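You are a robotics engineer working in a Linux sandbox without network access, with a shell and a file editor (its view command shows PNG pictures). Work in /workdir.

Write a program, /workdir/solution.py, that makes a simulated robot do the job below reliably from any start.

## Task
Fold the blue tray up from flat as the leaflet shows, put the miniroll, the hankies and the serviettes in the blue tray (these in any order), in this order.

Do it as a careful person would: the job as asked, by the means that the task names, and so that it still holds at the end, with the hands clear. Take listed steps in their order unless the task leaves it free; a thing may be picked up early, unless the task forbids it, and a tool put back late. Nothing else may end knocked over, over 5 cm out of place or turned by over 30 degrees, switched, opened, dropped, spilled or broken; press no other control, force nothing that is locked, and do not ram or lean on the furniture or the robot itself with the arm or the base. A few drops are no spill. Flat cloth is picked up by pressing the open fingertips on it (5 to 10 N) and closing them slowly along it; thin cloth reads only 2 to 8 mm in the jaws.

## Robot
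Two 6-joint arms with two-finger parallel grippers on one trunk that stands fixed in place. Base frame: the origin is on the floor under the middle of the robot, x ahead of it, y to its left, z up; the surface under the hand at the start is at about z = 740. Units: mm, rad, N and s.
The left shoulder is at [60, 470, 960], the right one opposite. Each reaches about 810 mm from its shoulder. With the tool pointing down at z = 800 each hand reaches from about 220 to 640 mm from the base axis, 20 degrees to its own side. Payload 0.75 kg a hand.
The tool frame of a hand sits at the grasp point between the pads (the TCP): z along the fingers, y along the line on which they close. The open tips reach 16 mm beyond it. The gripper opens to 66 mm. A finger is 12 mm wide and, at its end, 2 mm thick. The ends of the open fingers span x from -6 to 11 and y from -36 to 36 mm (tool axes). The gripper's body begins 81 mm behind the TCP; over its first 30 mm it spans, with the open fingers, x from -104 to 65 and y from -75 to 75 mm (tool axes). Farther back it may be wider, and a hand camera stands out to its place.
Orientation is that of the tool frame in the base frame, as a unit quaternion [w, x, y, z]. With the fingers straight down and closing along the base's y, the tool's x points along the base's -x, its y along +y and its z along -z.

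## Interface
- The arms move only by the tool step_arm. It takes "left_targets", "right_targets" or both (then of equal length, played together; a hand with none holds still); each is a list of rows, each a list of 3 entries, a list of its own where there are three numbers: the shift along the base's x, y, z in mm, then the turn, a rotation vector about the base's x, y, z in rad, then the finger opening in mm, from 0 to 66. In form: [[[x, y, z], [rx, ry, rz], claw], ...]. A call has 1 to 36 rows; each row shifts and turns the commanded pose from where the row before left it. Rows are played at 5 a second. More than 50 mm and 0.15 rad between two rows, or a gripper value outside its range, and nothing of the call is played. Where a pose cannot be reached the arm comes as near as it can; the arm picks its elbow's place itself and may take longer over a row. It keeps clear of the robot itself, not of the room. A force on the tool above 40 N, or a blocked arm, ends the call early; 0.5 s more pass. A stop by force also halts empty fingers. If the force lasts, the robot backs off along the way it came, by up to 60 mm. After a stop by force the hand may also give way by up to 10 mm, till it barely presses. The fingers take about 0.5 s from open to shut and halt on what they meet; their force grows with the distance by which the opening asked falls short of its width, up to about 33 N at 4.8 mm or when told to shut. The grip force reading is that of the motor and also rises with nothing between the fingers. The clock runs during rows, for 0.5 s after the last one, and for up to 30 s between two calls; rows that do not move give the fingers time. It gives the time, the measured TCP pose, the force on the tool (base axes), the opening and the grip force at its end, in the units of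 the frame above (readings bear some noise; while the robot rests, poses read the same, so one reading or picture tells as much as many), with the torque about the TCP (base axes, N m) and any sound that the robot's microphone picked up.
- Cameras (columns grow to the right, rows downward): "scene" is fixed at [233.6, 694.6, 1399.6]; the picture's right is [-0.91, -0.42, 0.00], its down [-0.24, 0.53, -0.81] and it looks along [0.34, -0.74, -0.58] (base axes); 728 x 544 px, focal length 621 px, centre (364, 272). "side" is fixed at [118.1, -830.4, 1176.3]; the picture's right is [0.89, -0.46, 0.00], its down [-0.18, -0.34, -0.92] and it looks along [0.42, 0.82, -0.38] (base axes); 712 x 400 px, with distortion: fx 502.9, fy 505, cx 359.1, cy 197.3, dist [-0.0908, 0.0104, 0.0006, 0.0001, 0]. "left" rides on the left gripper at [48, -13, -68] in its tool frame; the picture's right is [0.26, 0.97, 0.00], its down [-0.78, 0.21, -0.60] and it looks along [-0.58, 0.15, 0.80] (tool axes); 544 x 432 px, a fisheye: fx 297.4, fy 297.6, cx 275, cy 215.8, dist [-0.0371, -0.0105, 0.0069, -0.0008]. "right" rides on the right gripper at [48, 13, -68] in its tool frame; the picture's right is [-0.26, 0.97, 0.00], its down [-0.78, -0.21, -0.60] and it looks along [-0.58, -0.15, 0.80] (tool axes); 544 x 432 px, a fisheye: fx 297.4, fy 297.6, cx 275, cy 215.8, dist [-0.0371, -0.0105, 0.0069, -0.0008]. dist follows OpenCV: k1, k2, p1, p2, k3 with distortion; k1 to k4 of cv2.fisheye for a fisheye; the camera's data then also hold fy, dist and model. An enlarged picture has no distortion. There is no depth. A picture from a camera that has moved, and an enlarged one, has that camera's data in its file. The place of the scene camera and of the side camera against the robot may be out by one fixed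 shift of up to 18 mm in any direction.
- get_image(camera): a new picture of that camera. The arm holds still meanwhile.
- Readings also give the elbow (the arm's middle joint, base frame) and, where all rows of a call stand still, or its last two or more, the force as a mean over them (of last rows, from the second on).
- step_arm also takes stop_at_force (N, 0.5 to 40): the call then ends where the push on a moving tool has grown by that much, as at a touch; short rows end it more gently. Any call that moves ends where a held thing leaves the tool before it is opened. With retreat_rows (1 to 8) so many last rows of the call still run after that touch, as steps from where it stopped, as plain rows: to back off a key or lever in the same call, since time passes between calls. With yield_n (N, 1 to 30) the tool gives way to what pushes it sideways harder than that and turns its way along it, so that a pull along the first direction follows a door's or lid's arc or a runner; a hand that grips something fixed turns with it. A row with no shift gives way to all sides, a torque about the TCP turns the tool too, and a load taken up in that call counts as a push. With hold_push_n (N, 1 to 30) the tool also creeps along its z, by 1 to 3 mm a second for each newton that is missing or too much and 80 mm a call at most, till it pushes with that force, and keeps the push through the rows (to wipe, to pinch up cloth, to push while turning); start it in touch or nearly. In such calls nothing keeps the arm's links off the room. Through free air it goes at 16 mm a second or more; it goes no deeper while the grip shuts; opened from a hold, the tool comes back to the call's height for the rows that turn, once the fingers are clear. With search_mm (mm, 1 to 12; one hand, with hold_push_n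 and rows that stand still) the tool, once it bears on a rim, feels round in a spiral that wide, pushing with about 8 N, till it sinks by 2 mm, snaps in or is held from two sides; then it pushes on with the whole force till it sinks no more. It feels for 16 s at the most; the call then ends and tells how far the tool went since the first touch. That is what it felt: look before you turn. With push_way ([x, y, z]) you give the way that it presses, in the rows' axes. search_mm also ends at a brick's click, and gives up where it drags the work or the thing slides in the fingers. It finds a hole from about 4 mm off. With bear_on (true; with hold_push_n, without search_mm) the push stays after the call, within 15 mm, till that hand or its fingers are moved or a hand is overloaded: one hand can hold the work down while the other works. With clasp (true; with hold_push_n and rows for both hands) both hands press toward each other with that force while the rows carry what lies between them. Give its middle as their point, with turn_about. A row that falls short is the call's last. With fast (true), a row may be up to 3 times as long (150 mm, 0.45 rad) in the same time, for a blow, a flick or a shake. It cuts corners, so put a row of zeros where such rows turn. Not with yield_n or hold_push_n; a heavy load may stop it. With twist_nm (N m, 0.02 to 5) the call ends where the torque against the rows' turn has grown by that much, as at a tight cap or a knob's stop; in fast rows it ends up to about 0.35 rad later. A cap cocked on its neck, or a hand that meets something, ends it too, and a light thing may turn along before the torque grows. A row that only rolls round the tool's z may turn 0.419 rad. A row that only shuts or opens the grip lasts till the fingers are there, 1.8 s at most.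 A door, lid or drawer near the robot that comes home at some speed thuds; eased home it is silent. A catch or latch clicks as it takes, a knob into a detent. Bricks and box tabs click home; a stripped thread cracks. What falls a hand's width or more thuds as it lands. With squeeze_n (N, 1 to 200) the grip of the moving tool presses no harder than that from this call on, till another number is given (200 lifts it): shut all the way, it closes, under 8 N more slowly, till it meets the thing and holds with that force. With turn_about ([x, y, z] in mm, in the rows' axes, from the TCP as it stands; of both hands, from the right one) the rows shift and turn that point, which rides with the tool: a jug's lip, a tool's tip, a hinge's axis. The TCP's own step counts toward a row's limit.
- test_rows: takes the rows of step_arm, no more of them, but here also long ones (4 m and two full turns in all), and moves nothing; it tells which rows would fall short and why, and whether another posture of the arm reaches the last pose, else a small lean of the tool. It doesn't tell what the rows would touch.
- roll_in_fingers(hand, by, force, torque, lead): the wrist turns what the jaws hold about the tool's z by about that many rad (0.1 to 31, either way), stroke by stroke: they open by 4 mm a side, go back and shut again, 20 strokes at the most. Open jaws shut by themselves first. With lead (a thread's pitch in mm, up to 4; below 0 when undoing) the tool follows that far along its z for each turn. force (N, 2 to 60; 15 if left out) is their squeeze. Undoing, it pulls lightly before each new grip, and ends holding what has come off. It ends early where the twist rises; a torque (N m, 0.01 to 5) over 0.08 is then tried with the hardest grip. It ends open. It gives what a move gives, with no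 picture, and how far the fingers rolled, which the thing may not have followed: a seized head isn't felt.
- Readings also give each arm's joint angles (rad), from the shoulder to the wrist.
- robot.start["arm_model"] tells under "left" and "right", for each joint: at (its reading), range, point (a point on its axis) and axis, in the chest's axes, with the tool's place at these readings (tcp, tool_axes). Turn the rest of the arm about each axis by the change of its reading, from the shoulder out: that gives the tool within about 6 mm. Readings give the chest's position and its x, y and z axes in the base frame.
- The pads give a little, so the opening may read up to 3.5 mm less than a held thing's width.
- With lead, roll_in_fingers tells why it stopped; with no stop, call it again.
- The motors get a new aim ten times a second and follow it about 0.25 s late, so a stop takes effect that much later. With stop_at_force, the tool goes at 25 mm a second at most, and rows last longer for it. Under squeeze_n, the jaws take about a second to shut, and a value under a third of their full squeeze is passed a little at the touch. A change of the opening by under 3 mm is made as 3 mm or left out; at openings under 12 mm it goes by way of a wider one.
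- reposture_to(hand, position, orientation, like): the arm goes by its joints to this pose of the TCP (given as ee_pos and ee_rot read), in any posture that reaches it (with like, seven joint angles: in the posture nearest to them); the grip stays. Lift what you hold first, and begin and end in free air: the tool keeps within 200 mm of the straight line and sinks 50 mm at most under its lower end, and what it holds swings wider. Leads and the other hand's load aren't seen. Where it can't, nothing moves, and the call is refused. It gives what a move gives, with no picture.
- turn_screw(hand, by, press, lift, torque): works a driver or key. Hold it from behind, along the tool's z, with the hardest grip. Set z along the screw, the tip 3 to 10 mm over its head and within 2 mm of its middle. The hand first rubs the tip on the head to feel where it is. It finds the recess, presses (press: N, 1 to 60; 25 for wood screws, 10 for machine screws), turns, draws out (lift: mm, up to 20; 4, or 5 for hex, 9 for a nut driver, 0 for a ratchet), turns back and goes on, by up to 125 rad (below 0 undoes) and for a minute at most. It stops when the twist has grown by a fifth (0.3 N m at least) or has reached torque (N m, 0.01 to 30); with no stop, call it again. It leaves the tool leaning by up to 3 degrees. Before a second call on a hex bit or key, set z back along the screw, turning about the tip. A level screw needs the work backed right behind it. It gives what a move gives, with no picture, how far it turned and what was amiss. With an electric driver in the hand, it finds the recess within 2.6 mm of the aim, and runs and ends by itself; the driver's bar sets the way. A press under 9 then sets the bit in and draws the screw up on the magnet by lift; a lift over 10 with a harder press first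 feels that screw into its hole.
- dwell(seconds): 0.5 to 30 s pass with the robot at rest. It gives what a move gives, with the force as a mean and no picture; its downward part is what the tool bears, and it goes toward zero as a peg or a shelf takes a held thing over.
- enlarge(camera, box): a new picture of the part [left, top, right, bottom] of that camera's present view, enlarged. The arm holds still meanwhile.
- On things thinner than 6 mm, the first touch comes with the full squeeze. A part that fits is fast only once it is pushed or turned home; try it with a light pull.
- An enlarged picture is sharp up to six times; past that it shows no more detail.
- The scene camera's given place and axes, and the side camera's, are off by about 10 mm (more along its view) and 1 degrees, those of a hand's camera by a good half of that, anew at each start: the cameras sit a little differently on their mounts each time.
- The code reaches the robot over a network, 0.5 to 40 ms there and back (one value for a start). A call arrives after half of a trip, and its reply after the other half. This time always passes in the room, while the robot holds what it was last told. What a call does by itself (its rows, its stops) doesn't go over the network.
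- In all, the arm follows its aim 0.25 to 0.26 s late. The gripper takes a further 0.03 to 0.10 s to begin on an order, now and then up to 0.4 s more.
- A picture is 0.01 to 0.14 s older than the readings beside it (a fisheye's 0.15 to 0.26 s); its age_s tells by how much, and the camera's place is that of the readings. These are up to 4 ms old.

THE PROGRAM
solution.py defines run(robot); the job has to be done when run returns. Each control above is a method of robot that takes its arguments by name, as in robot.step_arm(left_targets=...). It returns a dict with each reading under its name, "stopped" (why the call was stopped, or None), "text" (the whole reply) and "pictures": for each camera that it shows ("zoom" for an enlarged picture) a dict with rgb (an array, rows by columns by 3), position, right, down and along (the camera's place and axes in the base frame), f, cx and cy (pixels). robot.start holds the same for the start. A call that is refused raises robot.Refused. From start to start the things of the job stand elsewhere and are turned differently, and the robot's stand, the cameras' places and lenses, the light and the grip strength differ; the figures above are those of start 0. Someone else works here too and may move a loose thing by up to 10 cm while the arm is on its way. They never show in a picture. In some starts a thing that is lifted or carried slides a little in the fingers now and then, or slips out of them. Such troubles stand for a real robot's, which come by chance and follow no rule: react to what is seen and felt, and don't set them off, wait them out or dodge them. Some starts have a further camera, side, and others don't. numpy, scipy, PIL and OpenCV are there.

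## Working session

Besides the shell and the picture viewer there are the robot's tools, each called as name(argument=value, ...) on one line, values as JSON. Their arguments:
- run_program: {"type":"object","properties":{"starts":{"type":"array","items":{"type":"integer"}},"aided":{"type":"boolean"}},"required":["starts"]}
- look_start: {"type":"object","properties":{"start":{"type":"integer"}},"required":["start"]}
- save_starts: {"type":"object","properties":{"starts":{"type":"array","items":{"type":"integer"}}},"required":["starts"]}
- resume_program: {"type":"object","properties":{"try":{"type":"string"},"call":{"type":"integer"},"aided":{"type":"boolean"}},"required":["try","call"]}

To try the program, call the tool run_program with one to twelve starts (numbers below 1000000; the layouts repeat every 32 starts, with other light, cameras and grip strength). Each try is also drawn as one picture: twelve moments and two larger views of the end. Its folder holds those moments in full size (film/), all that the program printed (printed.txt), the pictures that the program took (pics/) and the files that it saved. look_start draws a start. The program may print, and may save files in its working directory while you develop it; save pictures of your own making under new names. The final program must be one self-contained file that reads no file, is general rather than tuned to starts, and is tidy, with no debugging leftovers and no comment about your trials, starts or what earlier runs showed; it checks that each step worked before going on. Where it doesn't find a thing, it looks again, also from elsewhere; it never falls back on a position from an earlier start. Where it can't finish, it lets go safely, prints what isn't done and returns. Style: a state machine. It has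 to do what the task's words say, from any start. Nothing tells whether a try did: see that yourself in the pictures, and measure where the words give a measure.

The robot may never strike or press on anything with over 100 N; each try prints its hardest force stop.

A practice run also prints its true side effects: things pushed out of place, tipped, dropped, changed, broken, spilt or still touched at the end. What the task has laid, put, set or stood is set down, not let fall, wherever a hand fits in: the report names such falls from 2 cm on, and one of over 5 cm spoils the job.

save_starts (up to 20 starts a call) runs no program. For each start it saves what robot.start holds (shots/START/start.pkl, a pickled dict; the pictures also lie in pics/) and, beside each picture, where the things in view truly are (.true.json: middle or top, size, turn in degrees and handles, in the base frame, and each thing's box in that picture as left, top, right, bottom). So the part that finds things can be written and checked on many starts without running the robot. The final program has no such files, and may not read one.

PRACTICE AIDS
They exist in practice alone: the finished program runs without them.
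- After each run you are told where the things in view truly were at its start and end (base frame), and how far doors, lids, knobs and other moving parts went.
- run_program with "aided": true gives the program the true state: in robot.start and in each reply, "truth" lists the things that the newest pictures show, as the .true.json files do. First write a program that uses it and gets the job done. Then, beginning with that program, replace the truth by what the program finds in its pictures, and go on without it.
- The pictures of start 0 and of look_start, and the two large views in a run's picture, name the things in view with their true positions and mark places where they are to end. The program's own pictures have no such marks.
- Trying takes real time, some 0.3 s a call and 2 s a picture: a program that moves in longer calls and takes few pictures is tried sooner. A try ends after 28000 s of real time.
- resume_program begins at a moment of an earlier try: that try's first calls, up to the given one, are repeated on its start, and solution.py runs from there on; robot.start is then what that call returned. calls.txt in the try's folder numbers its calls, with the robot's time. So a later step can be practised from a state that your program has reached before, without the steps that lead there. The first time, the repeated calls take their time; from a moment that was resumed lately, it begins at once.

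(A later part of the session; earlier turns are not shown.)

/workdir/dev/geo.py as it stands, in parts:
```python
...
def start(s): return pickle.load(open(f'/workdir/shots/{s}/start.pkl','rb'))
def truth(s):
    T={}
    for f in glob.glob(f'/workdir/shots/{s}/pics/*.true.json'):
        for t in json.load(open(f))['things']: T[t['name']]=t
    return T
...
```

```bash
cd /workdir; for f in vis.py v1.py geo.py mont.py mk.sh p.sh v7.py v8.py e14.py e15.py e16.py e20.py e13.py e12.py; do echo "=== $f"; cat dev/$f; done
```

```text
=== vis.py
import numpy as np, cv2
from scipy.spatial.transform import Rotation as Rot
from scipy.ndimage import map_coordinates
rad=np.radians
def rv(v): return Rot.from_rotvec(v).as_matrix()
def logR(R): return Rot.from_matrix(R).as_rotvec()
def Rz(a): c,s=np.cos(a),np.sin(a); return np.array([[c,-s,0],[s,c,0],[0,0,1]])
def quat2R(q): return Rot.from_quat([q[1],q[2],q[3],q[0]]).as_matrix()
def lens(c,D):
    x,y,z=D[...,0],D[...,1],D[...,2]; m=c.get('model')
    if m=='fisheye':
        r=np.hypot(x,y); th=np.minimum(np.arctan2(r,z),1.5); k=c['dist']; t2=th*th
        s=th*(1+t2*(k[0]+t2*(k[1]+t2*(k[2]+t2*k[3]))))/np.maximum(r,1e-9); a,b=x*s,y*s
    else:
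        z=np.maximum(z,1); a,b=np.clip(x/z,-1.5,1.5),np.clip(y/z,-1.5,1.5)
        if m=='radial':
            k1,k2,p1,p2,k3=c['dist']; r2=a*a+b*b; g=1+r2*(k1+r2*(k2+r2*k3))
            a,b=a*g+2*p1*a*b+p2*(r2+2*a*a),b*g+p1*(r2+2*b*b)+2*p2*a*b
    return np.stack([c['cx']+c['f']*a,c['cy']+c.get('fy',c['f'])*b],-1)
def axes(c):
    u,_,v=np.linalg.svd(np.c_[c['right'],c['down'],c['along']]); return u@v
def sample(img,uv): return map_coordinates(img,[uv[...,1],uv[...,0]],order=1,cval=np.nan)
def blueness(rgb):
    f=cv2.GaussianBlur(rgb.astype(np.float32),(0,0),.7); return (f[...,2]-f[...,0])/(f[...,2]+f[...,0]+20)
=== v1.py
import sys; sys.path.insert(0,'dev')
from vis import *; from geo import start,truth
import pickle
from scipy.optimize import least_squares
np.set_printoptions(precision=2,suppress=True,linewidth=200)
G0=np.array([130.5,128.5,127,143,114,165,63,239.])
def outline(G):
    w,e0,e1,c0,c1,ee,iw,ie=G; S=[]
    for sx in (1,-1):
        S.append(((sx*w,-98),(sx*w,98),(sx,0),14))
        for sy in (1,-1):
            S+=[((sx*e0,sy*109),(sx*e1,sy*139),(sx,0),4),((sx*(e1+(c1-e1)*.2),sy*(c0+(ee-c0)*.2)),(sx*(e1+(c1-e1)*.8),sy*(c0+(ee-c0)*.8)),(sx*.86,sy*.5),3),((sx*109,sy*ee),(sx*76,sy*ee),(0,sy),4),((sx*iw,sy*180),(sx*iw,sy*234),(sx,0),5),((sx*51,sy*ie),(sx*59,sy*ie),(0,sy),2),((sx*3,sy*ie),(sx*18,sy*ie),(0,sy),2)]
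    P=np.concatenate([np.linspace(a,b,n) for a,b,_,n in S]); N=np.concatenate([[m]*n for _,_,m,n in S])
    return np.c_[P,np.full(len(P),2.8)],np.c_[N,np.zeros(len(P))]
def true_tray(s):
    T=truth(s); t=T['blue tray']; a=rad((t['yaw']+180)%180-90); A=[];B=[]
    L={'front wall':(-98.5,0),'back wall':(98.5,0),'left inner wall':(0,209),'right inner wall':(0,-209),'left outer wall':(0,140),'right outer wall':(0,-140),'left wall top':(0,174.7),'right wall top':(0,-174.7)}
    c=np.array(t['centre'][:2]); D=[np.array(T['blue tray '+n]['centre'][:2]) for n in L if 'blue tray '+n in T]; Q=[L[n] for n in L if 'blue tray '+n in T]
    D.append(c); Q.append((0,0)); D=np.array(D); Q=np.array(Q,float)
    best=None
    for sg in (1,-1):
        r=least_squares(lambda x:((sg*Q@Rz(x[2])[:2,:2].T+x[:2])-D).ravel(),[*c,a])
        if best is None or r.cost<best.cost: best=r
    return np.array([*best.x[:2],740.]),(best.x[2]+np.pi/2)%np.pi-np.pi/2
def search(B,uv,n,rng):
    d=np.arange(-rng-4,rng+4.1,.5); V=sample(B,uv[:,None]+n[:,None]*d[:,None])
    ins,out=V[:,:-12],V[:,12:]; g=V[:,4:-8]-V[:,8:-4]; dd=d[6:-6]
    sc=np.where((ins>.1)&(out<-.06),g,0); sc=np.nan_to_num(sc)*(1-.4*abs(dd)/rng)
    k=sc.argmax(1); i=np.arange(len(k)); ok=sc[i,k]>.05
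    w=np.nan_to_num(g)*(abs(dd-dd[k][:,None])<=1.5); w=np.maximum(w,0)**2
    return (w@dd)/np.maximum(w.sum(1),1e-9),ok
def fit(c,cen,yaw,G):
    P,N=outline(G); W=P@Rz(yaw).T+cen; NW=N@Rz(yaw).T; B=blueness(c['rgb']); A=axes(c)
    pr=lambda x,W:lens(c,(W-c['position']-x[:3])@(rv(x[3:])@A))
    x=np.zeros(6); S=np.array([10,10,10,.05,.05,.05])
    for rng in (30,30,20,14,8,5,3,3):
        uv=pr(x,W); t=pr(x,W+np.cross(NW,[0,0,1]))-uv; n=np.c_[t[:,1],-t[:,0]]; n/=np.linalg.norm(n,axis=1)[:,None]; n*=np.sign(((pr(x,W+NW)-uv)*n).sum(1))[:,None]
        d,ok=search(B,uv,n,rng); m=uv+n*d[:,None]
        r=least_squares(lambda x:np.r_[((pr(x,W)-m)*n).sum(1)[ok]/.5,x/S],x,x_scale=S,loss='cauchy',f_scale=rng/2.5); x=r.x
    return x,ok,m,n,((pr(x,W)-m)*n).sum(1),np.sqrt(np.diag(np.linalg.inv(r.jac.T@r.jac)))
if __name__=='__main__':
    out={}
    for s in range(32):
        cen,yaw=true_tray(s); st=start(s)
        for h in ('left','right'):
            c=st['pictures'][h]; x,ok,m,n,res,sd=fit(c,cen,yaw,G0); out[s,h]=(x,ok,m,n,res,sd,cen,yaw)
            print(s,h[0],ok.sum(),'%.2f'%np.sqrt(np.mean(res[ok]**2)),x[:3].round(0),np.degrees(x[3:]).round(1),'sd',sd[:3].round(1),np.degrees(sd[3:]).round(1))
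    pickle.dump(out,open('my/v1.pkl','wb'))
    R=np.array([np.where(v[1],v[4],np.nan) for v in out.values()]); print(np.nanmedian(R,0).round(1))
=== geo.py
import numpy as np, cv2, pickle, json, glob
def project(c,P):
    d=np.asarray(P,float)-c['position']
    x,y,z=d@c['right'],d@c['down'],d@c['along']
    f=c['f']; fy=c.get('fy',f); m=c.get('model')
    if m=='fisheye':
        r=np.hypot(x,y); th=np.arctan2(r,z); k=c['dist']; t2=th*th
        s=th*(1+t2*(k[0]+t2*(k[1]+t2*(k[2]+t2*k[3]))))/np.maximum(r,1e-9)
        a,b=x*s,y*s
    else:
        z=np.where(z>1,z,np.nan); a,b=x/z,y/z
        if m=='radial':
            k1,k2,p1,p2,k3=c['dist']; r2=a*a+b*b; g=1+r2*(k1+r2*(k2+r2*k3))
            a,b=a*g+2*p1*a*b+p2*(r2+2*a*a),b*g+p1*(r2+2*b*b)+2*p2*a*b
    return np.stack([c['cx']+f*a,c['cy']+fy*b],-1)
def ortho(c,z,x0,x1,y0,y1,s=1.):
    # up = +x, left = +y
    X,Y=np.meshgrid(np.arange(x1,x0,-s),np.arange(y1,y0,-s),indexing='ij')
    uv=np.nan_to_num(project(c,np.stack([X,Y,np.full_like(X,z)],-1)),nan=-9).astype(np.float32)
    return cv2.remap(np.ascontiguousarray(c['rgb']),uv[...,0],uv[...,1],cv2.INTER_LINEAR)
def start(s): return pickle.load(open(f'/workdir/shots/{s}/start.pkl','rb'))
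def truth(s):
    T={}
    for f in glob.glob(f'/workdir/shots/{s}/pics/*.true.json'):
        for t in json.load(open(f))['things']: T[t['name']]=t
    return T
def loadpic(f):
    c=json.load(open(f[:-4]+'.json'))
    for k in ('position','right','down','along'): c[k]=np.array(c[k])
    c['rgb']=cv2.imread(f)[...,::-1].copy(); return c
=== mont.py
import sys,glob,os
from PIL import Image,ImageDraw
# mont.py run [cols] [width] [pattern/indices]
run=sys.argv[1]
if run=='last': run=sorted(glob.glob('/workdir/runs/*'))[-1]
elif not os.path.isdir(run): run=sorted(glob.glob('/workdir/runs/%s*'%run))[-1]
cols=int(sys.argv[2]) if len(sys.argv)>2 else 3
w=int(sys.argv[3]) if len(sys.argv)>3 else 480
fs=[f for f in sorted(glob.glob(run+'/pics/*.png')) if '/000_' not in f]
if len(sys.argv)>4:
    a=sys.argv[4]
    if a=='film': fs=sorted(glob.glob(run+'/film/*.png'))
    elif ':' in a: fs=eval('fs[%s]'%a)
    elif a[0].isdigit() or a[0]=='-': fs=[fs[int(i)] for i in a.split(',')]
    else: fs=[f for f in fs if a in os.path.basename(f)]
    if len(sys.argv)>5: fs=eval('fs[%s]'%sys.argv[5])
ims=[Image.open(f).convert('RGB') for f in fs]
h=max(int(w*i.size[1]/i.size[0]) for i in ims)
M=Image.new('RGB',(cols*w,h*((len(ims)+cols-1)//cols)))
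for k,(f,i) in enumerate(zip(fs,ims)):
    i=i.resize((w,int(w*i.size[1]/i.size[0])),Image.LANCZOS); ImageDraw.Draw(i).text((3,3),os.path.basename(f)[:-4],fill=(255,255,0))
    M.paste(i,((k%cols)*w,(k//cols)*h))
M.save('/workdir/my/m.png'); print(run,len(ims),M.size)
=== mk.sh
#!/bin/bash
cat /workdir/dev/lib0.py /workdir/dev/ops.py "$1" > /workdir/solution.py
=== p.sh
#!/bin/bash
# p.sh [tail N] : printed output of the last run, shortened
f=$(ls -d /workdir/runs/* | tail -1); [ -n "$2" ] && f=$(ls -d /workdir/runs/$2* | tail -1)
tail -${1:-40} $f/printed.txt | sed -E 's/lfe[=~][-0-9.]+ lbe[=~][-0-9.]+ //; s/ +/ /g; s/, 74[12].0\]/]/' | cut -c1-230
=== v7.py
exec(open('dev/v6.py').read().split('for name,SS')[0])
SS=np.array([.1]*6+[5]*3+[.01]*3+[1e-3]*3+[1e-3]*3+[1e-6]*6+[1e-6]*2)
np.set_printoptions(precision=2,suppress=True,linewidth=220,floatmode='fixed',sign=' ')
V=[v for s in D for v in D[s]]
for s in D:
  for h in ('right','left'):
    L=[v for v in D[s] if v[0]==h]; cen,yaw=L[0][-2:]; n_=len(L)
    def pr(x,v,P):
        p,A,_=campose(h,v[1],v[2],x); return lens(v[1],(P@Rz(yaw).T+cen-p)@A)
    def full(y,i):
        x=np.zeros(26); x[:12]=y[:12]; x[:6]+=y[12+6*i:18+6*i]; return x
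    S=np.r_[SS[:12],np.tile(rad([.3,.15,.15,.5,.4,.5]),n_)]
    per=lambda y:[((pr(full(y,i),v,P)-v[5])*v[6]).sum(1)[v[4]] for i,v in enumerate(L)]
    from scipy.sparse import lil_matrix
    rows=sum(v[4].sum() for v in L); sp=lil_matrix((rows+len(S),len(S))); k=0
    for i,v in enumerate(L): m=v[4].sum(); sp[k:k+m,:12]=1; sp[k:k+m,12+6*i:18+6*i]=1; k+=m
    for j in range(len(S)): sp[rows+j,j]=1
    from scipy.optimize._numdiff import approx_derivative
    f=lambda y:np.r_[np.concatenate(per(y*S))/.4,y]
    y=np.zeros(len(S))
    for it in range(6):
        J=approx_derivative(f,y,sparsity=sp.tocsr(),method='2-point',abs_step=1e-4).toarray(); r=f(y); w=np.ones(len(r))
        if it>1: w[:rows]=1/np.sqrt(1+(r[:rows]/2)**2)
        y-=np.linalg.lstsq(J*w[:,None],r*w,rcond=None)[0]
    y*=S; print(s,h,'dq',np.degrees(y[:6]),'mt',y[6:9],np.degrees(y[9:12])); pq=None
    for i,(v,o) in enumerate(zip(L,per(y))):
        q=np.degrees(np.array(v[2][h+'_joint angles'])[J6]); print('  ',' '.join('%4d'%a for a in q),''.join('+-'[int(a<0)] for a in q-pq) if pq is not None else '      ',np.degrees(y[12+6*i:18+6*i]),'%.2f'%np.sqrt(np.mean(o**2))); pq=q
=== v8.py
import sys; sys.path.insert(0,'dev')
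from v1 import *
exec(open('dev/lib0.py').read().split('class Arm')[0].split('np.set_printoptions')[1].split('\n',1)[1])
np.set_printoptions(precision=1,suppress=True,linewidth=220,floatmode='fixed',sign=' ')
from PIL import Image
for s in (7,25):
    L=pickle.load(open(f'runs/046_start{s}/cal.pkl','rb')); pq={}
    for h,c,r,t,R in L:
        K=Kin(h); q=np.array(r[h+'_joint angles'])[J6]; qc=K.ik(t-16*R[:,2],R,q); qm=K.ik(np.array(r[h+'_ee_pos']),quat2R(r[h+'_ee_rot']),q)
        if h in pq and (h=='right' or s==7): print(s,h[0],' '.join('%4d'%a for a in np.degrees(q)),''.join('+-'[int(a<0)] for a in qc-pq[h]),(qm-qc)*1000,r[h+'_ee_pos']-(t-16*R[:,2]))
        pq[h]=qc
M=Image.new('RGB',(1500,880))
L=pickle.load(open(f'runs/046_start7/cal.pkl','rb'))
for k,i in enumerate((5,12,26,30)):
    im=Image.fromarray(L[i][1]['rgb']); M.paste(im.crop((90,90,465,310)).resize((750,440),Image.BICUBIC),(k%2*750,k//2*440))
M.save('my/m.png')
=== e14.py
def run(robot):
    g=Rig(robot); settle(g); now=lambda n:g.truth['blue tray '+n]['now']
    hold(g,'left',0,35,20)
    ear(g,'right',-1); ear(g,'right',1)
    g.snap('side',g.P(0,-100,40),130); g.snap('right')
    if min(now('right front ear'),now('right back ear'))<60: return
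    end(g,'right',X_)
    g.snap('right')
=== e15.py
def run(robot):
    g=Rig(robot); settle(g); now=lambda n:g.truth['blue tray '+n]['now']
    g.snap('side')
    hold(g,'left',0,60,22)
    ear2(g,'right',-1,now('front wall'),now('right front ear')); ear2(g,'right',1,now('back wall'),now('right back ear'))
    g.snap('side',g.P(0,-100,40),130); g.snap('right')
    if min(now('right front ear'),now('right back ear'))<60: return
    end(g,'right',X_)
    g.snap('right')
=== e16.py
def run(robot):
    g=Rig(robot); settle1(g,'right'); now=lambda n:g.truth['blue tray '+n]['now']
    end(g,'right',-X_)
    g.snap('right')
=== e20.py
import pickle
def run(robot):
    g=Rig(robot); g.set_tray(); out=[]; rng=np.random.default_rng(1)
    park={h:(np.array([300,SIDE[h]*330,1000.]),lean(0,0)) for h in SH}
    def keep(h):
        r=g.r.get_image(camera=h); out.append((h,r['pictures'][h],{k:v for k,v in g.last.items() if k.startswith(h)},g.ctip(h),g.A[h].R))
    for h in SH: keep(h)
    for h in ('right','left'):
        o=OTHER[h]; g.go(**{o:[park[o]]},v=40,w=.14); K=g.A[h].K; L=[]
        while len(L)<(22 if h=='right' else 12):
            a,b=rng.uniform(-28,28,2)*(rng.random()<.75); ro=rng.uniform(-180,180) if len(L)%2 else rng.uniform(-100,100)
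            R=post(g,a,b,-np.array([np.cos(rad(ro)),np.sin(rad(ro)),0]))
            cam=R@[47,0,-68]; d=R@[-.3,0,.95]; T=g.P(rng.uniform(-30,30),rng.uniform(-60,60),0)
            t=T-d*rng.uniform(200,290)-cam+R[:,2]*16; q=K.ik(t-16*R[:,2],R)
            if K.margin(q)>.12 and t[2]>815 and t[0]<g.c[0]+60 and (t-100*R[:,2])[0]<g.c[0]+60 and t[0]>230 and SIDE[h]*t[1]>-110 and SIDE[h]*(t-200*R[:,2])[1]>-110: L.append((q[5],t,R))
        L.sort(key=lambda x:x[0])
        g.go(**{h:[(None,L[0][2])]},v=40,w=.14)
        for _,t,R in L:
            r=g.go(**{h:[(t,R)]},v=35,w=.14,rest=2); keep(h)
        g.go(**{h:[(g.ctip(h)+Z*80,)]},v=40)
    pickle.dump(out,open('cal.pkl','wb'))
=== e13.py
def run(robot):
    g=Rig(robot); settle(g); now=lambda n:g.truth['blue tray '+n]['now']
    hold(g,'left',10,30,24)
    hook(g,'right',-1,-65,14,now('front wall'))
    if now('front wall')<60: return
    g.go(left=[(None,None,None,[0,0,0]),(g.ctip('left')+Z*20,)]); g.set_tray()
    hold(g,'left',-10,30,24,top=760)
    hook(g,'right',1,-70,18,now('back wall'))
    g.snap('side',g.P(0,0,0),250)
    if now('back wall')<60: return
    for i in range(2):
        if crease4(g,'right',(0,-240),90,X_,'right inner wall')>11: break
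    g.snap('side',g.P(0,0,0),250)
=== e12.py
def run(robot):
    g=Rig(robot); g.set_tray()
    drag(g,(415,-50),0)
    hold(g,'left',16,30,24)
    if crease(g,'right',(130.5,-80),180,Y_,'back wall',press=26,top=42)<12: return
    if crease(g,'right',(-130.5,-70),0,Y_,'front wall',press=18)<12: return
    sweep(g,'right',-1,-65,14)
    unhold(g,'left'); g.set_tray()
    hold(g,'left',-16,30,24)
    sweep(g,'right',1,-70,20)
    g.snap('side',g.P(0,0,0),250)
    if crease(g,'right',(0,-240),90,X_,'right inner wall',N=12,press=16,top=40)<12: return
    g.snap('side',g.P(0,0,0),250)
```

View /workdir/start0/pics/000_scene.png

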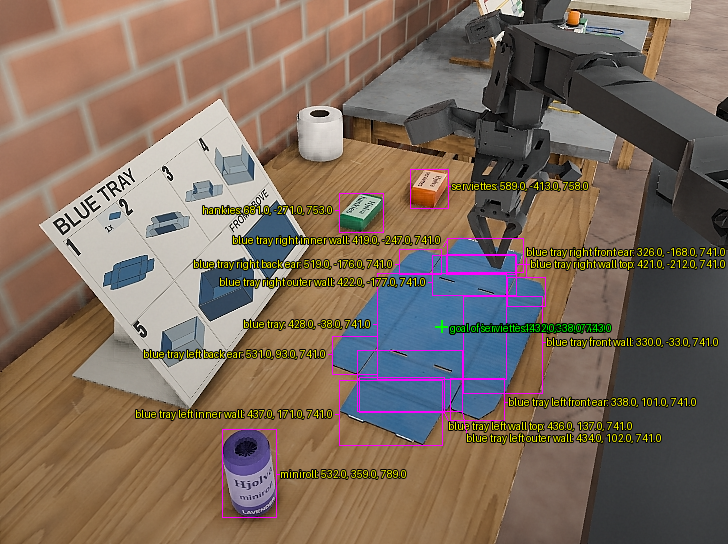

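View /workdir/start0/pics/000_right.png

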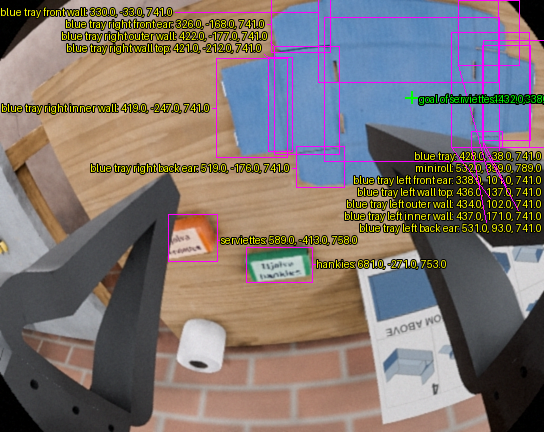

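```bash
cd /workdir; for f in e17.py e18.py e19.py v6.py lay.py hull.py; do echo "=== $f"; cat dev/$f; done; ls runs | tail -30; ls my; python3 - <<'E'
import pickle,sys
sys.path.insert(0,'dev')
from geo import *
s=start(0); print({k:(v if not isinstance(v,dict) else list(v)) for k,v in s.items() if k!='text'}); print(s['text'])
T=truth(0)
for k,v in T.items(): print(k,v)
E
```

```text
=== e17.py
def run(robot):
    g=Rig(robot); settle(g); now=lambda n:g.truth['blue tray '+n]['now']
    hold(g,'left',26,35,24,w=26)
    over(g,'right',-1,-65,14,now('front wall'),147,dw=8)
    over(g,'right',-1,-65,14,now('front wall'),162)
    rehold(g,'left',-26,35,24,26)
    over(g,'right',1,-70,18,now('back wall'),162)
    rehold(g,'left',0,55,22,56); g.snap('side',g.P(0,0,0),250)
    ear2(g,'right',-1,now('front wall'),now('right front ear')); ear2(g,'right',1,now('back wall'),now('right back ear'))
    g.snap('right')
    if min(now('right front ear'),now('right back ear'))<60: return
    end(g,'right',-X_)
    g.snap('right')
=== e18.py
def run(robot):
    g=Rig(robot); settle(g); now=lambda n:g.truth['blue tray '+n]['now']
    hold(g,'left',28,60,14,w=24)
    over(g,'right',-1,-60,14,now('front wall'),147,dw=8); g.log('L','left')
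    rehold(g,'left',-28,60,14,24)
    over(g,'right',1,-70,18,now('back wall'),149,dw=8); g.log('L','left')
    if not 80<now('back wall')<105: return
    rehold(g,'left',0,65,16,56)
    ear2(g,'right',-1,now('front wall'),now('right front ear'),al=89); ear2(g,'right',1,now('back wall'),now('right back ear'),al=89)
    g.snap('right')
    if min(now('right front ear'),now('right back ear'))<60: return
    end(g,'right',-X_)
    g.snap('right')
=== e19.py
def run(robot):
    g=Rig(robot); settle1(g,'right'); now=lambda n:g.truth['blue tray '+n]['now']
    g.snap('side')
    ear2(g,'right',-1,86,-24); ear2(g,'right',1,92,-34)
    g.snap('right')
    if min(now('right front ear'),now('right back ear'))<60: return
    end(g,'right',-X_)
    g.snap('right')
=== v6.py
import sys; sys.path.insert(0,'dev')
from v1 import *
exec(open('dev/lib0.py').read().split('class Arm')[0].split('np.set_printoptions')[1].split('\n',1)[1])
np.set_printoptions(precision=2,suppress=True,linewidth=220)
D=pickle.load(open('my/v3.pkl','rb')); G,XS=pickle.load(open('my/v4.pkl','rb'))
P,N=outline(G); q0=rad([50,40,60,0,75,0])
def campose(h,c,r,x):
    R=quat2R(r[h+'_ee_rot']); p=np.array(r[h+'_ee_pos']); q=np.array(r[h+'_joint angles'])[J6]; K=Kin(h)
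    p0,R0,_,pt=K.chain(q); p1,R1,_,_=K.chain(q+x[:6]+x[18:24]*(q-q0)); dR=R1@R0.T; p2=p+p1-p0+x[12:15]+x[15]*unit(pt[2]-pt[1])+x[16]*unit(pt[3]-pt[2]); R2=dR@R
    B=rv([x[24],x[25],0]); p2=K.sh+B@(p2-K.sh); R2=B@R2; mt=x[6:12]
    return p2+R2@(R.T@(c['position']-p)+mt[:3]),R2@rv(mt[3:])@R.T@axes(c),p2
for name,SS in (('shift',[.1]*6+[5]*3+[.01]*3+[10]*3+[1e-3]*3+[1e-6]*6+[1e-6]*2),('all',[.1]*6+[5]*3+[.01]*3+[10]*3+[3]*3+[.02]*6+[.02]*2)):
 SS=np.array(SS); print(name)
 for s in D:
  for h in ('right','left'):
    L=[v for v in D[s] if v[0]==h]; cen,yaw=L[0][-2:]; Bs=[blueness(v[1]['rgb']) for v in L]; x=np.zeros(len(SS))
    def pr(x,v,P):
        p,A,_=campose(h,v[1],v[2],x); return lens(v[1],(P@Rz(yaw).T+cen-p)@A)
    for it,rng in enumerate((0,20,12,6,3)):
        M=[]
        for v,B in zip(L,Bs):
            if it==0: M.append(v[4:7]); continue
            uv=pr(x,v,P); t=pr(x,v,P+np.cross(N,[0,0,1]))-uv; n=np.c_[t[:,1],-t[:,0]]; n/=np.linalg.norm(n,axis=1)[:,None]; n*=np.sign(((pr(x,v,P+N)-uv)*n).sum(1))[:,None]
            d,ok=search(B,uv,n,rng); M.append((ok,uv+n*d[:,None],n))
        per=lambda x:[((pr(x,v,P)-m)*n).sum(1)[ok] for v,(ok,m,n) in zip(L,M)]
        r=least_squares(lambda x:np.r_[np.concatenate(per(x))/.5,x/SS],x,x_scale=SS,loss='soft_l1',f_scale=max(rng/2,2),max_nfev=15); x=r.x
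    print(s,h,'dq',np.degrees(x[:6]),'mt',x[6:9],np.degrees(x[9:12]),'sh',x[12:15],'\n  len',x[15:17],'gain%',x[18:24]*100,'tilt',np.degrees(x[24:]),'\n  rms',np.array([np.sqrt(np.mean(o**2)) for o in per(x)]).round(1))
=== lay.py
import sys; sys.path.insert(0,'dev')
from geo import *
T=truth(0)
for k,t in T.items(): print(k,{a:b for a,b in t.items() if a not in('name','box')})
ims=[]
for s in range(32):
    S=start(s); T=truth(s)
    best=None
    c=S['pictures']['scene']
    im=ortho(c,740,100,850,-620,620,4.)
    im=im.copy()
    def px(x,y): return (int((620-y)/4),int((850-x)/4))
    for n,col in (('miniroll',(255,0,255)),('hankies',(0,255,0)),('serviettes',(255,128,0))):
        if n in T:
            p=T[n]['centre']; cv2.circle(im,px(p[0],p[1]),10,col,1)
    xc=400
    pts=[(-130,-165),(-66,-165),(-66,-243),(66,-243),(66,-165),(130,-165),(130,165),(66,165),(66,243),(-66,243),(-66,165),(-130,165)]
    cv2.polylines(im,[np.array([px(xc+a,b) for a,b in pts])],True,(255,255,0),1)
    cv2.putText(im,str(s),(3,14),0,.5,(255,255,0),1)
    ims.append(im)
M=np.vstack([np.hstack(ims[i*4:i*4+4]) for i in range(8)])
cv2.imwrite('my/lay.png',M[...,::-1]); print(M.shape)
=== hull.py
import sys; sys.path.insert(0,'dev')
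from geo import *
run=sorted(glob.glob('runs/*'))[-1]
P=[json.loads(l) for l in open(run+'/printed.txt') if l.startswith('[[')]
F=sorted(glob.glob(run+'/pics/*zoom.png')); ims=[]
for (p,R),f in zip(P,F):
    c=loadpic(f); p=np.array(p); R=np.array(R); v=p-c['position']
    k=0 if abs(R[:,0]@v)<abs(R[:,1]@v) else 1
    s=.55
    A,Zz=np.meshgrid(np.arange(-160,160,s),np.arange(-250,40,s))
    W=p+A[...,None]*R[:,k]+Zz[...,None]*R[:,2]
    uv=project(c,W).astype(np.float32); im=cv2.remap(c['rgb'],uv[...,0],uv[...,1],cv2.INTER_CUBIC)
    im=(255*(im/255.)**.6).astype(np.uint8)
    for a in range(-150,160,25):
        x=int((a+160)/s); cv2.line(im,(x,0),(x,999),(255,255,0) if a==0 else (0,200,200),1); cv2.putText(im,str(a),(x+1,10),0,.35,(255,0,0),1)
    for zz in range(-250,40,25):
        y=int((zz+250)/s); cv2.line(im,(0,y),(999,y),(255,255,0) if zz==0 else (0,200,200),1); cv2.putText(im,str(zz),(1,y-2),0,.35,(255,0,0),1)
    cv2.putText(im,'xy'[k],(300,520),0,1,(255,0,0),2); ims.append(im)
cv2.imwrite('my/m.png',np.vstack([np.hstack(ims[:2]),np.hstack(ims[2:])])[...,::-1])
021_start0
022_start0
023_start0
024_start0
025_start0
026_start0
027_start0
027_start32
027_start64
027_start96
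028_start32
029_start0
030_start0
031_start0
032_start0
033_start0
034_start0
035_start0
036_start0
037_start0
038_start0
039_start0
040_start0
041_start0
042_start0
043_start0
044_start0
045_start0
046_start25
046_start7
a.png
b.png
lay.png
m.png
m0.png
m1.png
v1.pkl
v3.pkl
v4.pkl
{'stopped': None, 't': 0.0, 'left_ee_pos': [329.5, 126.8, 1025.1], 'left_ee_rot': [-0.004, 0.002, 1.0, 0.007], 'left_contact_force': [-0.2, -0.4, 0.8], 'left_ft_torque': [-0.03, 0.0, 0.01], 'left_grip_width': 66.0, 'left_finger_force': 0.1, 'left_joint angles': [0.906, 0.279, 0.0, 1.316, -0.002, 1.562, 0.901], 'left_elbow': [146.0, 359.8, 1232.2], 'right_ee_pos': [365.7, -201.0, 1036.0], 'right_ee_rot': [-0.005, -0.004, 1.0, -0.004], 'right_contact_force': [-0.4, -0.1, 0.0], 'right_ft_torque': [-0.02, 0.04, -0.02], 'right_grip_width': 66.0, 'right_finger_force': 0.0, 'right_joint angles': [0.721, 0.173, 0.0, 1.431, 0.0, 1.553, 0.714], 'right_elbow': [143.1, -396.9, 1245.1], 'chest position': [0.2, 0.1, 960.0], 'chest axes': [[1.0, 0.0004, 0.0], [-0.0004, 1.0, 0.0], [0.0, 0.0, 1.0]], 'pictures': ['scene', 'right', 'left', 'side'], 'arm_model': ['left', 'right']}
t: 0.0
left_ee_pos: [329.5, 126.8, 1025.1]
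left_ee_rot: [-0.004, 0.002, 1.0, 0.007]
left_contact_force: [-0.2, -0.4, 0.8]
left_ft_torque: [-0.03, 0.0, 0.01]
left_grip_width: 66.0
left_finger_force: 0.1
left_joint angles: [0.906, 0.279, 0.0, 1.316, -0.002, 1.562, 0.901]
left_elbow: [146.0, 359.8, 1232.2]
right_ee_pos: [365.7, -201.0, 1036.0]
right_ee_rot: [-0.005, -0.004, 1.0, -0.004]
right_contact_force: [-0.4, -0.1, 0.0]
right_ft_torque: [-0.02, 0.04, -0.02]
right_grip_width: 66.0
right_finger_force: 0.0
right_joint angles: [0.721, 0.173, 0.0, 1.431, 0.0, 1.553, 0.714]
right_elbow: [143.1, -396.9, 1245.1]
chest position: [0.2, 0.1, 960.0]
chest axes: [[1.0, 0.0004, 0.0], [-0.0004, 1.0, 0.0], [0.0, 0.0, 1.0]]
blue tray {'name': 'blue tray', 'centre': [428.0, -38.0, 741.0], 'size': [216.0, 133.0, 3.0], 'yaw': -92.0, 'tilt': 0, 'foot_top_z': [740.0, 743.0], 'box': [44, 29, 217, 184]}
miniroll {'name': 'miniroll', 'centre': [532.0, 359.0, 789.0], 'size': [52.0, 52.0, 98.0], 'yaw': -37.0, 'tilt': 0, 'foot_top_z': [740.0, 838.0]}
blue tray inside {'name': 'blue tray inside', 'top': [432.0, -38.0, 743.0], 'size': [172.0, 106.0], 'yaw': -92.0}
hankies {'name': 'hankies', 'centre': [681.0, -271.0, 753.0], 'size': [105.0, 50.0, 26.0], 'yaw': 89.0, 'tilt': 0, 'foot_top_z': [740.0, 766.0], 'box': [13, 217, 42, 242]}
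serviettes {'name': 'serviettes', 'centre': [589.0, -413.0, 758.0], 'size': [100.0, 52.0, 36.0], 'yaw': 93.0, 'tilt': 0, 'foot_top_z': [740.0, 776.0]}
blue tray left front ear {'name': 'blue tray left front ear', 'centre': [338.0, 101.0, 741.0], 'handles': [[343.0, 126.0, 741.0]], 'moves': 'turns', 'axis': [1.0, -0.04, 0.0], 'pivot': [334.0, 71.0, 741.0], 'now': 0.0, 'shut_open': [90.0, 0.0], 'box': [207, 29, 270, 90]}
blue tray right wall top {'name': 'blue tray right wall top', 'centre': [421.0, -212.0, 741.0], 'moves': 'turns', 'axis': [-1.0, 0.04, 0.0], 'pivot': [421.0, -209.0, 741.0], 'now': 0.0, 'shut_open': [90.0, 0.0], 'box': [15, 55, 54, 139]}
blue tray right front ear {'name': 'blue tray right front ear', 'centre': [326.0, -168.0, 741.0], 'handles': [[329.0, -193.0, 741.0]], 'moves': 'turns', 'axis': [-1.0, 0.04, 0.0], 'pivot': [325.0, -138.0, 741.0], 'now': 0.0, 'shut_open': [90.0, 0.0], 'box': [25, 10, 84, 77]}
blue tray right outer wall {'name': 'blue tray right outer wall', 'centre': [422.0, -177.0, 741.0], 'moves': 'turns', 'axis': [-1.0, 0.04, 0.0], 'pivot': [424.0, -146.0, 741.0], 'now': 0.0, 'shut_open': [90.0, 0.0], 'box': [17, 43, 82, 139]}
blue tray left wall top {'name': 'blue tray left wall top', 'centre': [436.0, 137.0, 741.0], 'moves': 'turns', 'axis': [1.0, -0.04, 0.0], 'pivot': [436.0, 134.0, 741.0], 'now': 0.0, 'shut_open': [90.0, 0.0], 'box': [238, 94, 267, 185]}
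blue tray right inner wall {'name': 'blue tray right inner wall', 'centre': [419.0, -247.0, 741.0], 'handles': [[418.0, -270.0, 741.0]], 'moves': 'turns', 'axis': [-1.0, 0.04, 0.0], 'pivot': [421.0, -216.0, 741.0], 'now': 0.0, 'shut_open': [90.0, 0.0], 'box': [-9, 44, 55, 146]}
blue tray left outer wall {'name': 'blue tray left outer wall', 'centre': [434.0, 102.0, 741.0], 'moves': 'turns', 'axis': [1.0, -0.04, 0.0], 'pivot': [433.0, 71.0, 741.0], 'now': 0.0, 'shut_open': [90.0, 0.0], 'box': [191, 78, 264, 187]}
blue tray left inner wall {'name': 'blue tray left inner wall', 'centre': [437.0, 171.0, 741.0], 'handles': [[438.0, 195.0, 741.0]], 'moves': 'turns', 'axis': [1.0, -0.04, 0.0], 'pivot': [436.0, 140.0, 741.0], 'now': 0.0, 'shut_open': [90.0, 0.0], 'box': [241, 96, 316, 193]}
blue tray front wall {'name': 'blue tray front wall', 'centre': [330.0, -33.0, 741.0], 'moves': 'turns', 'axis': [0.04, 1.0, 0.0], 'pivot': [362.0, -35.0, 741.0], 'now': 0.0, 'shut_open': [90.0, 0.0], 'box': [46, -18, 228, 109]}
blue tray right back ear {'name': 'blue tray right back ear', 'centre': [519.0, -176.0, 741.0], 'handles': [[514.0, -201.0, 741.0]], 'moves': 'turns', 'axis': [-1.0, 0.04, 0.0], 'pivot': [522.0, -147.0, 741.0], 'now': 0.0, 'shut_open': [90.0, 0.0]}
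blue tray left back ear {'name': 'blue tray left back ear', 'centre': [531.0, 93.0, 741.0], 'handles': [[528.0, 118.0, 741.0]], 'moves': 'turns', 'axis': [1.0, -0.04, 0.0], 'pivot': [532.0, 63.0, 741.0], 'now': 0.0, 'shut_open': [90.0, 0.0], 'box': [185, 175, 232, 213]}
```

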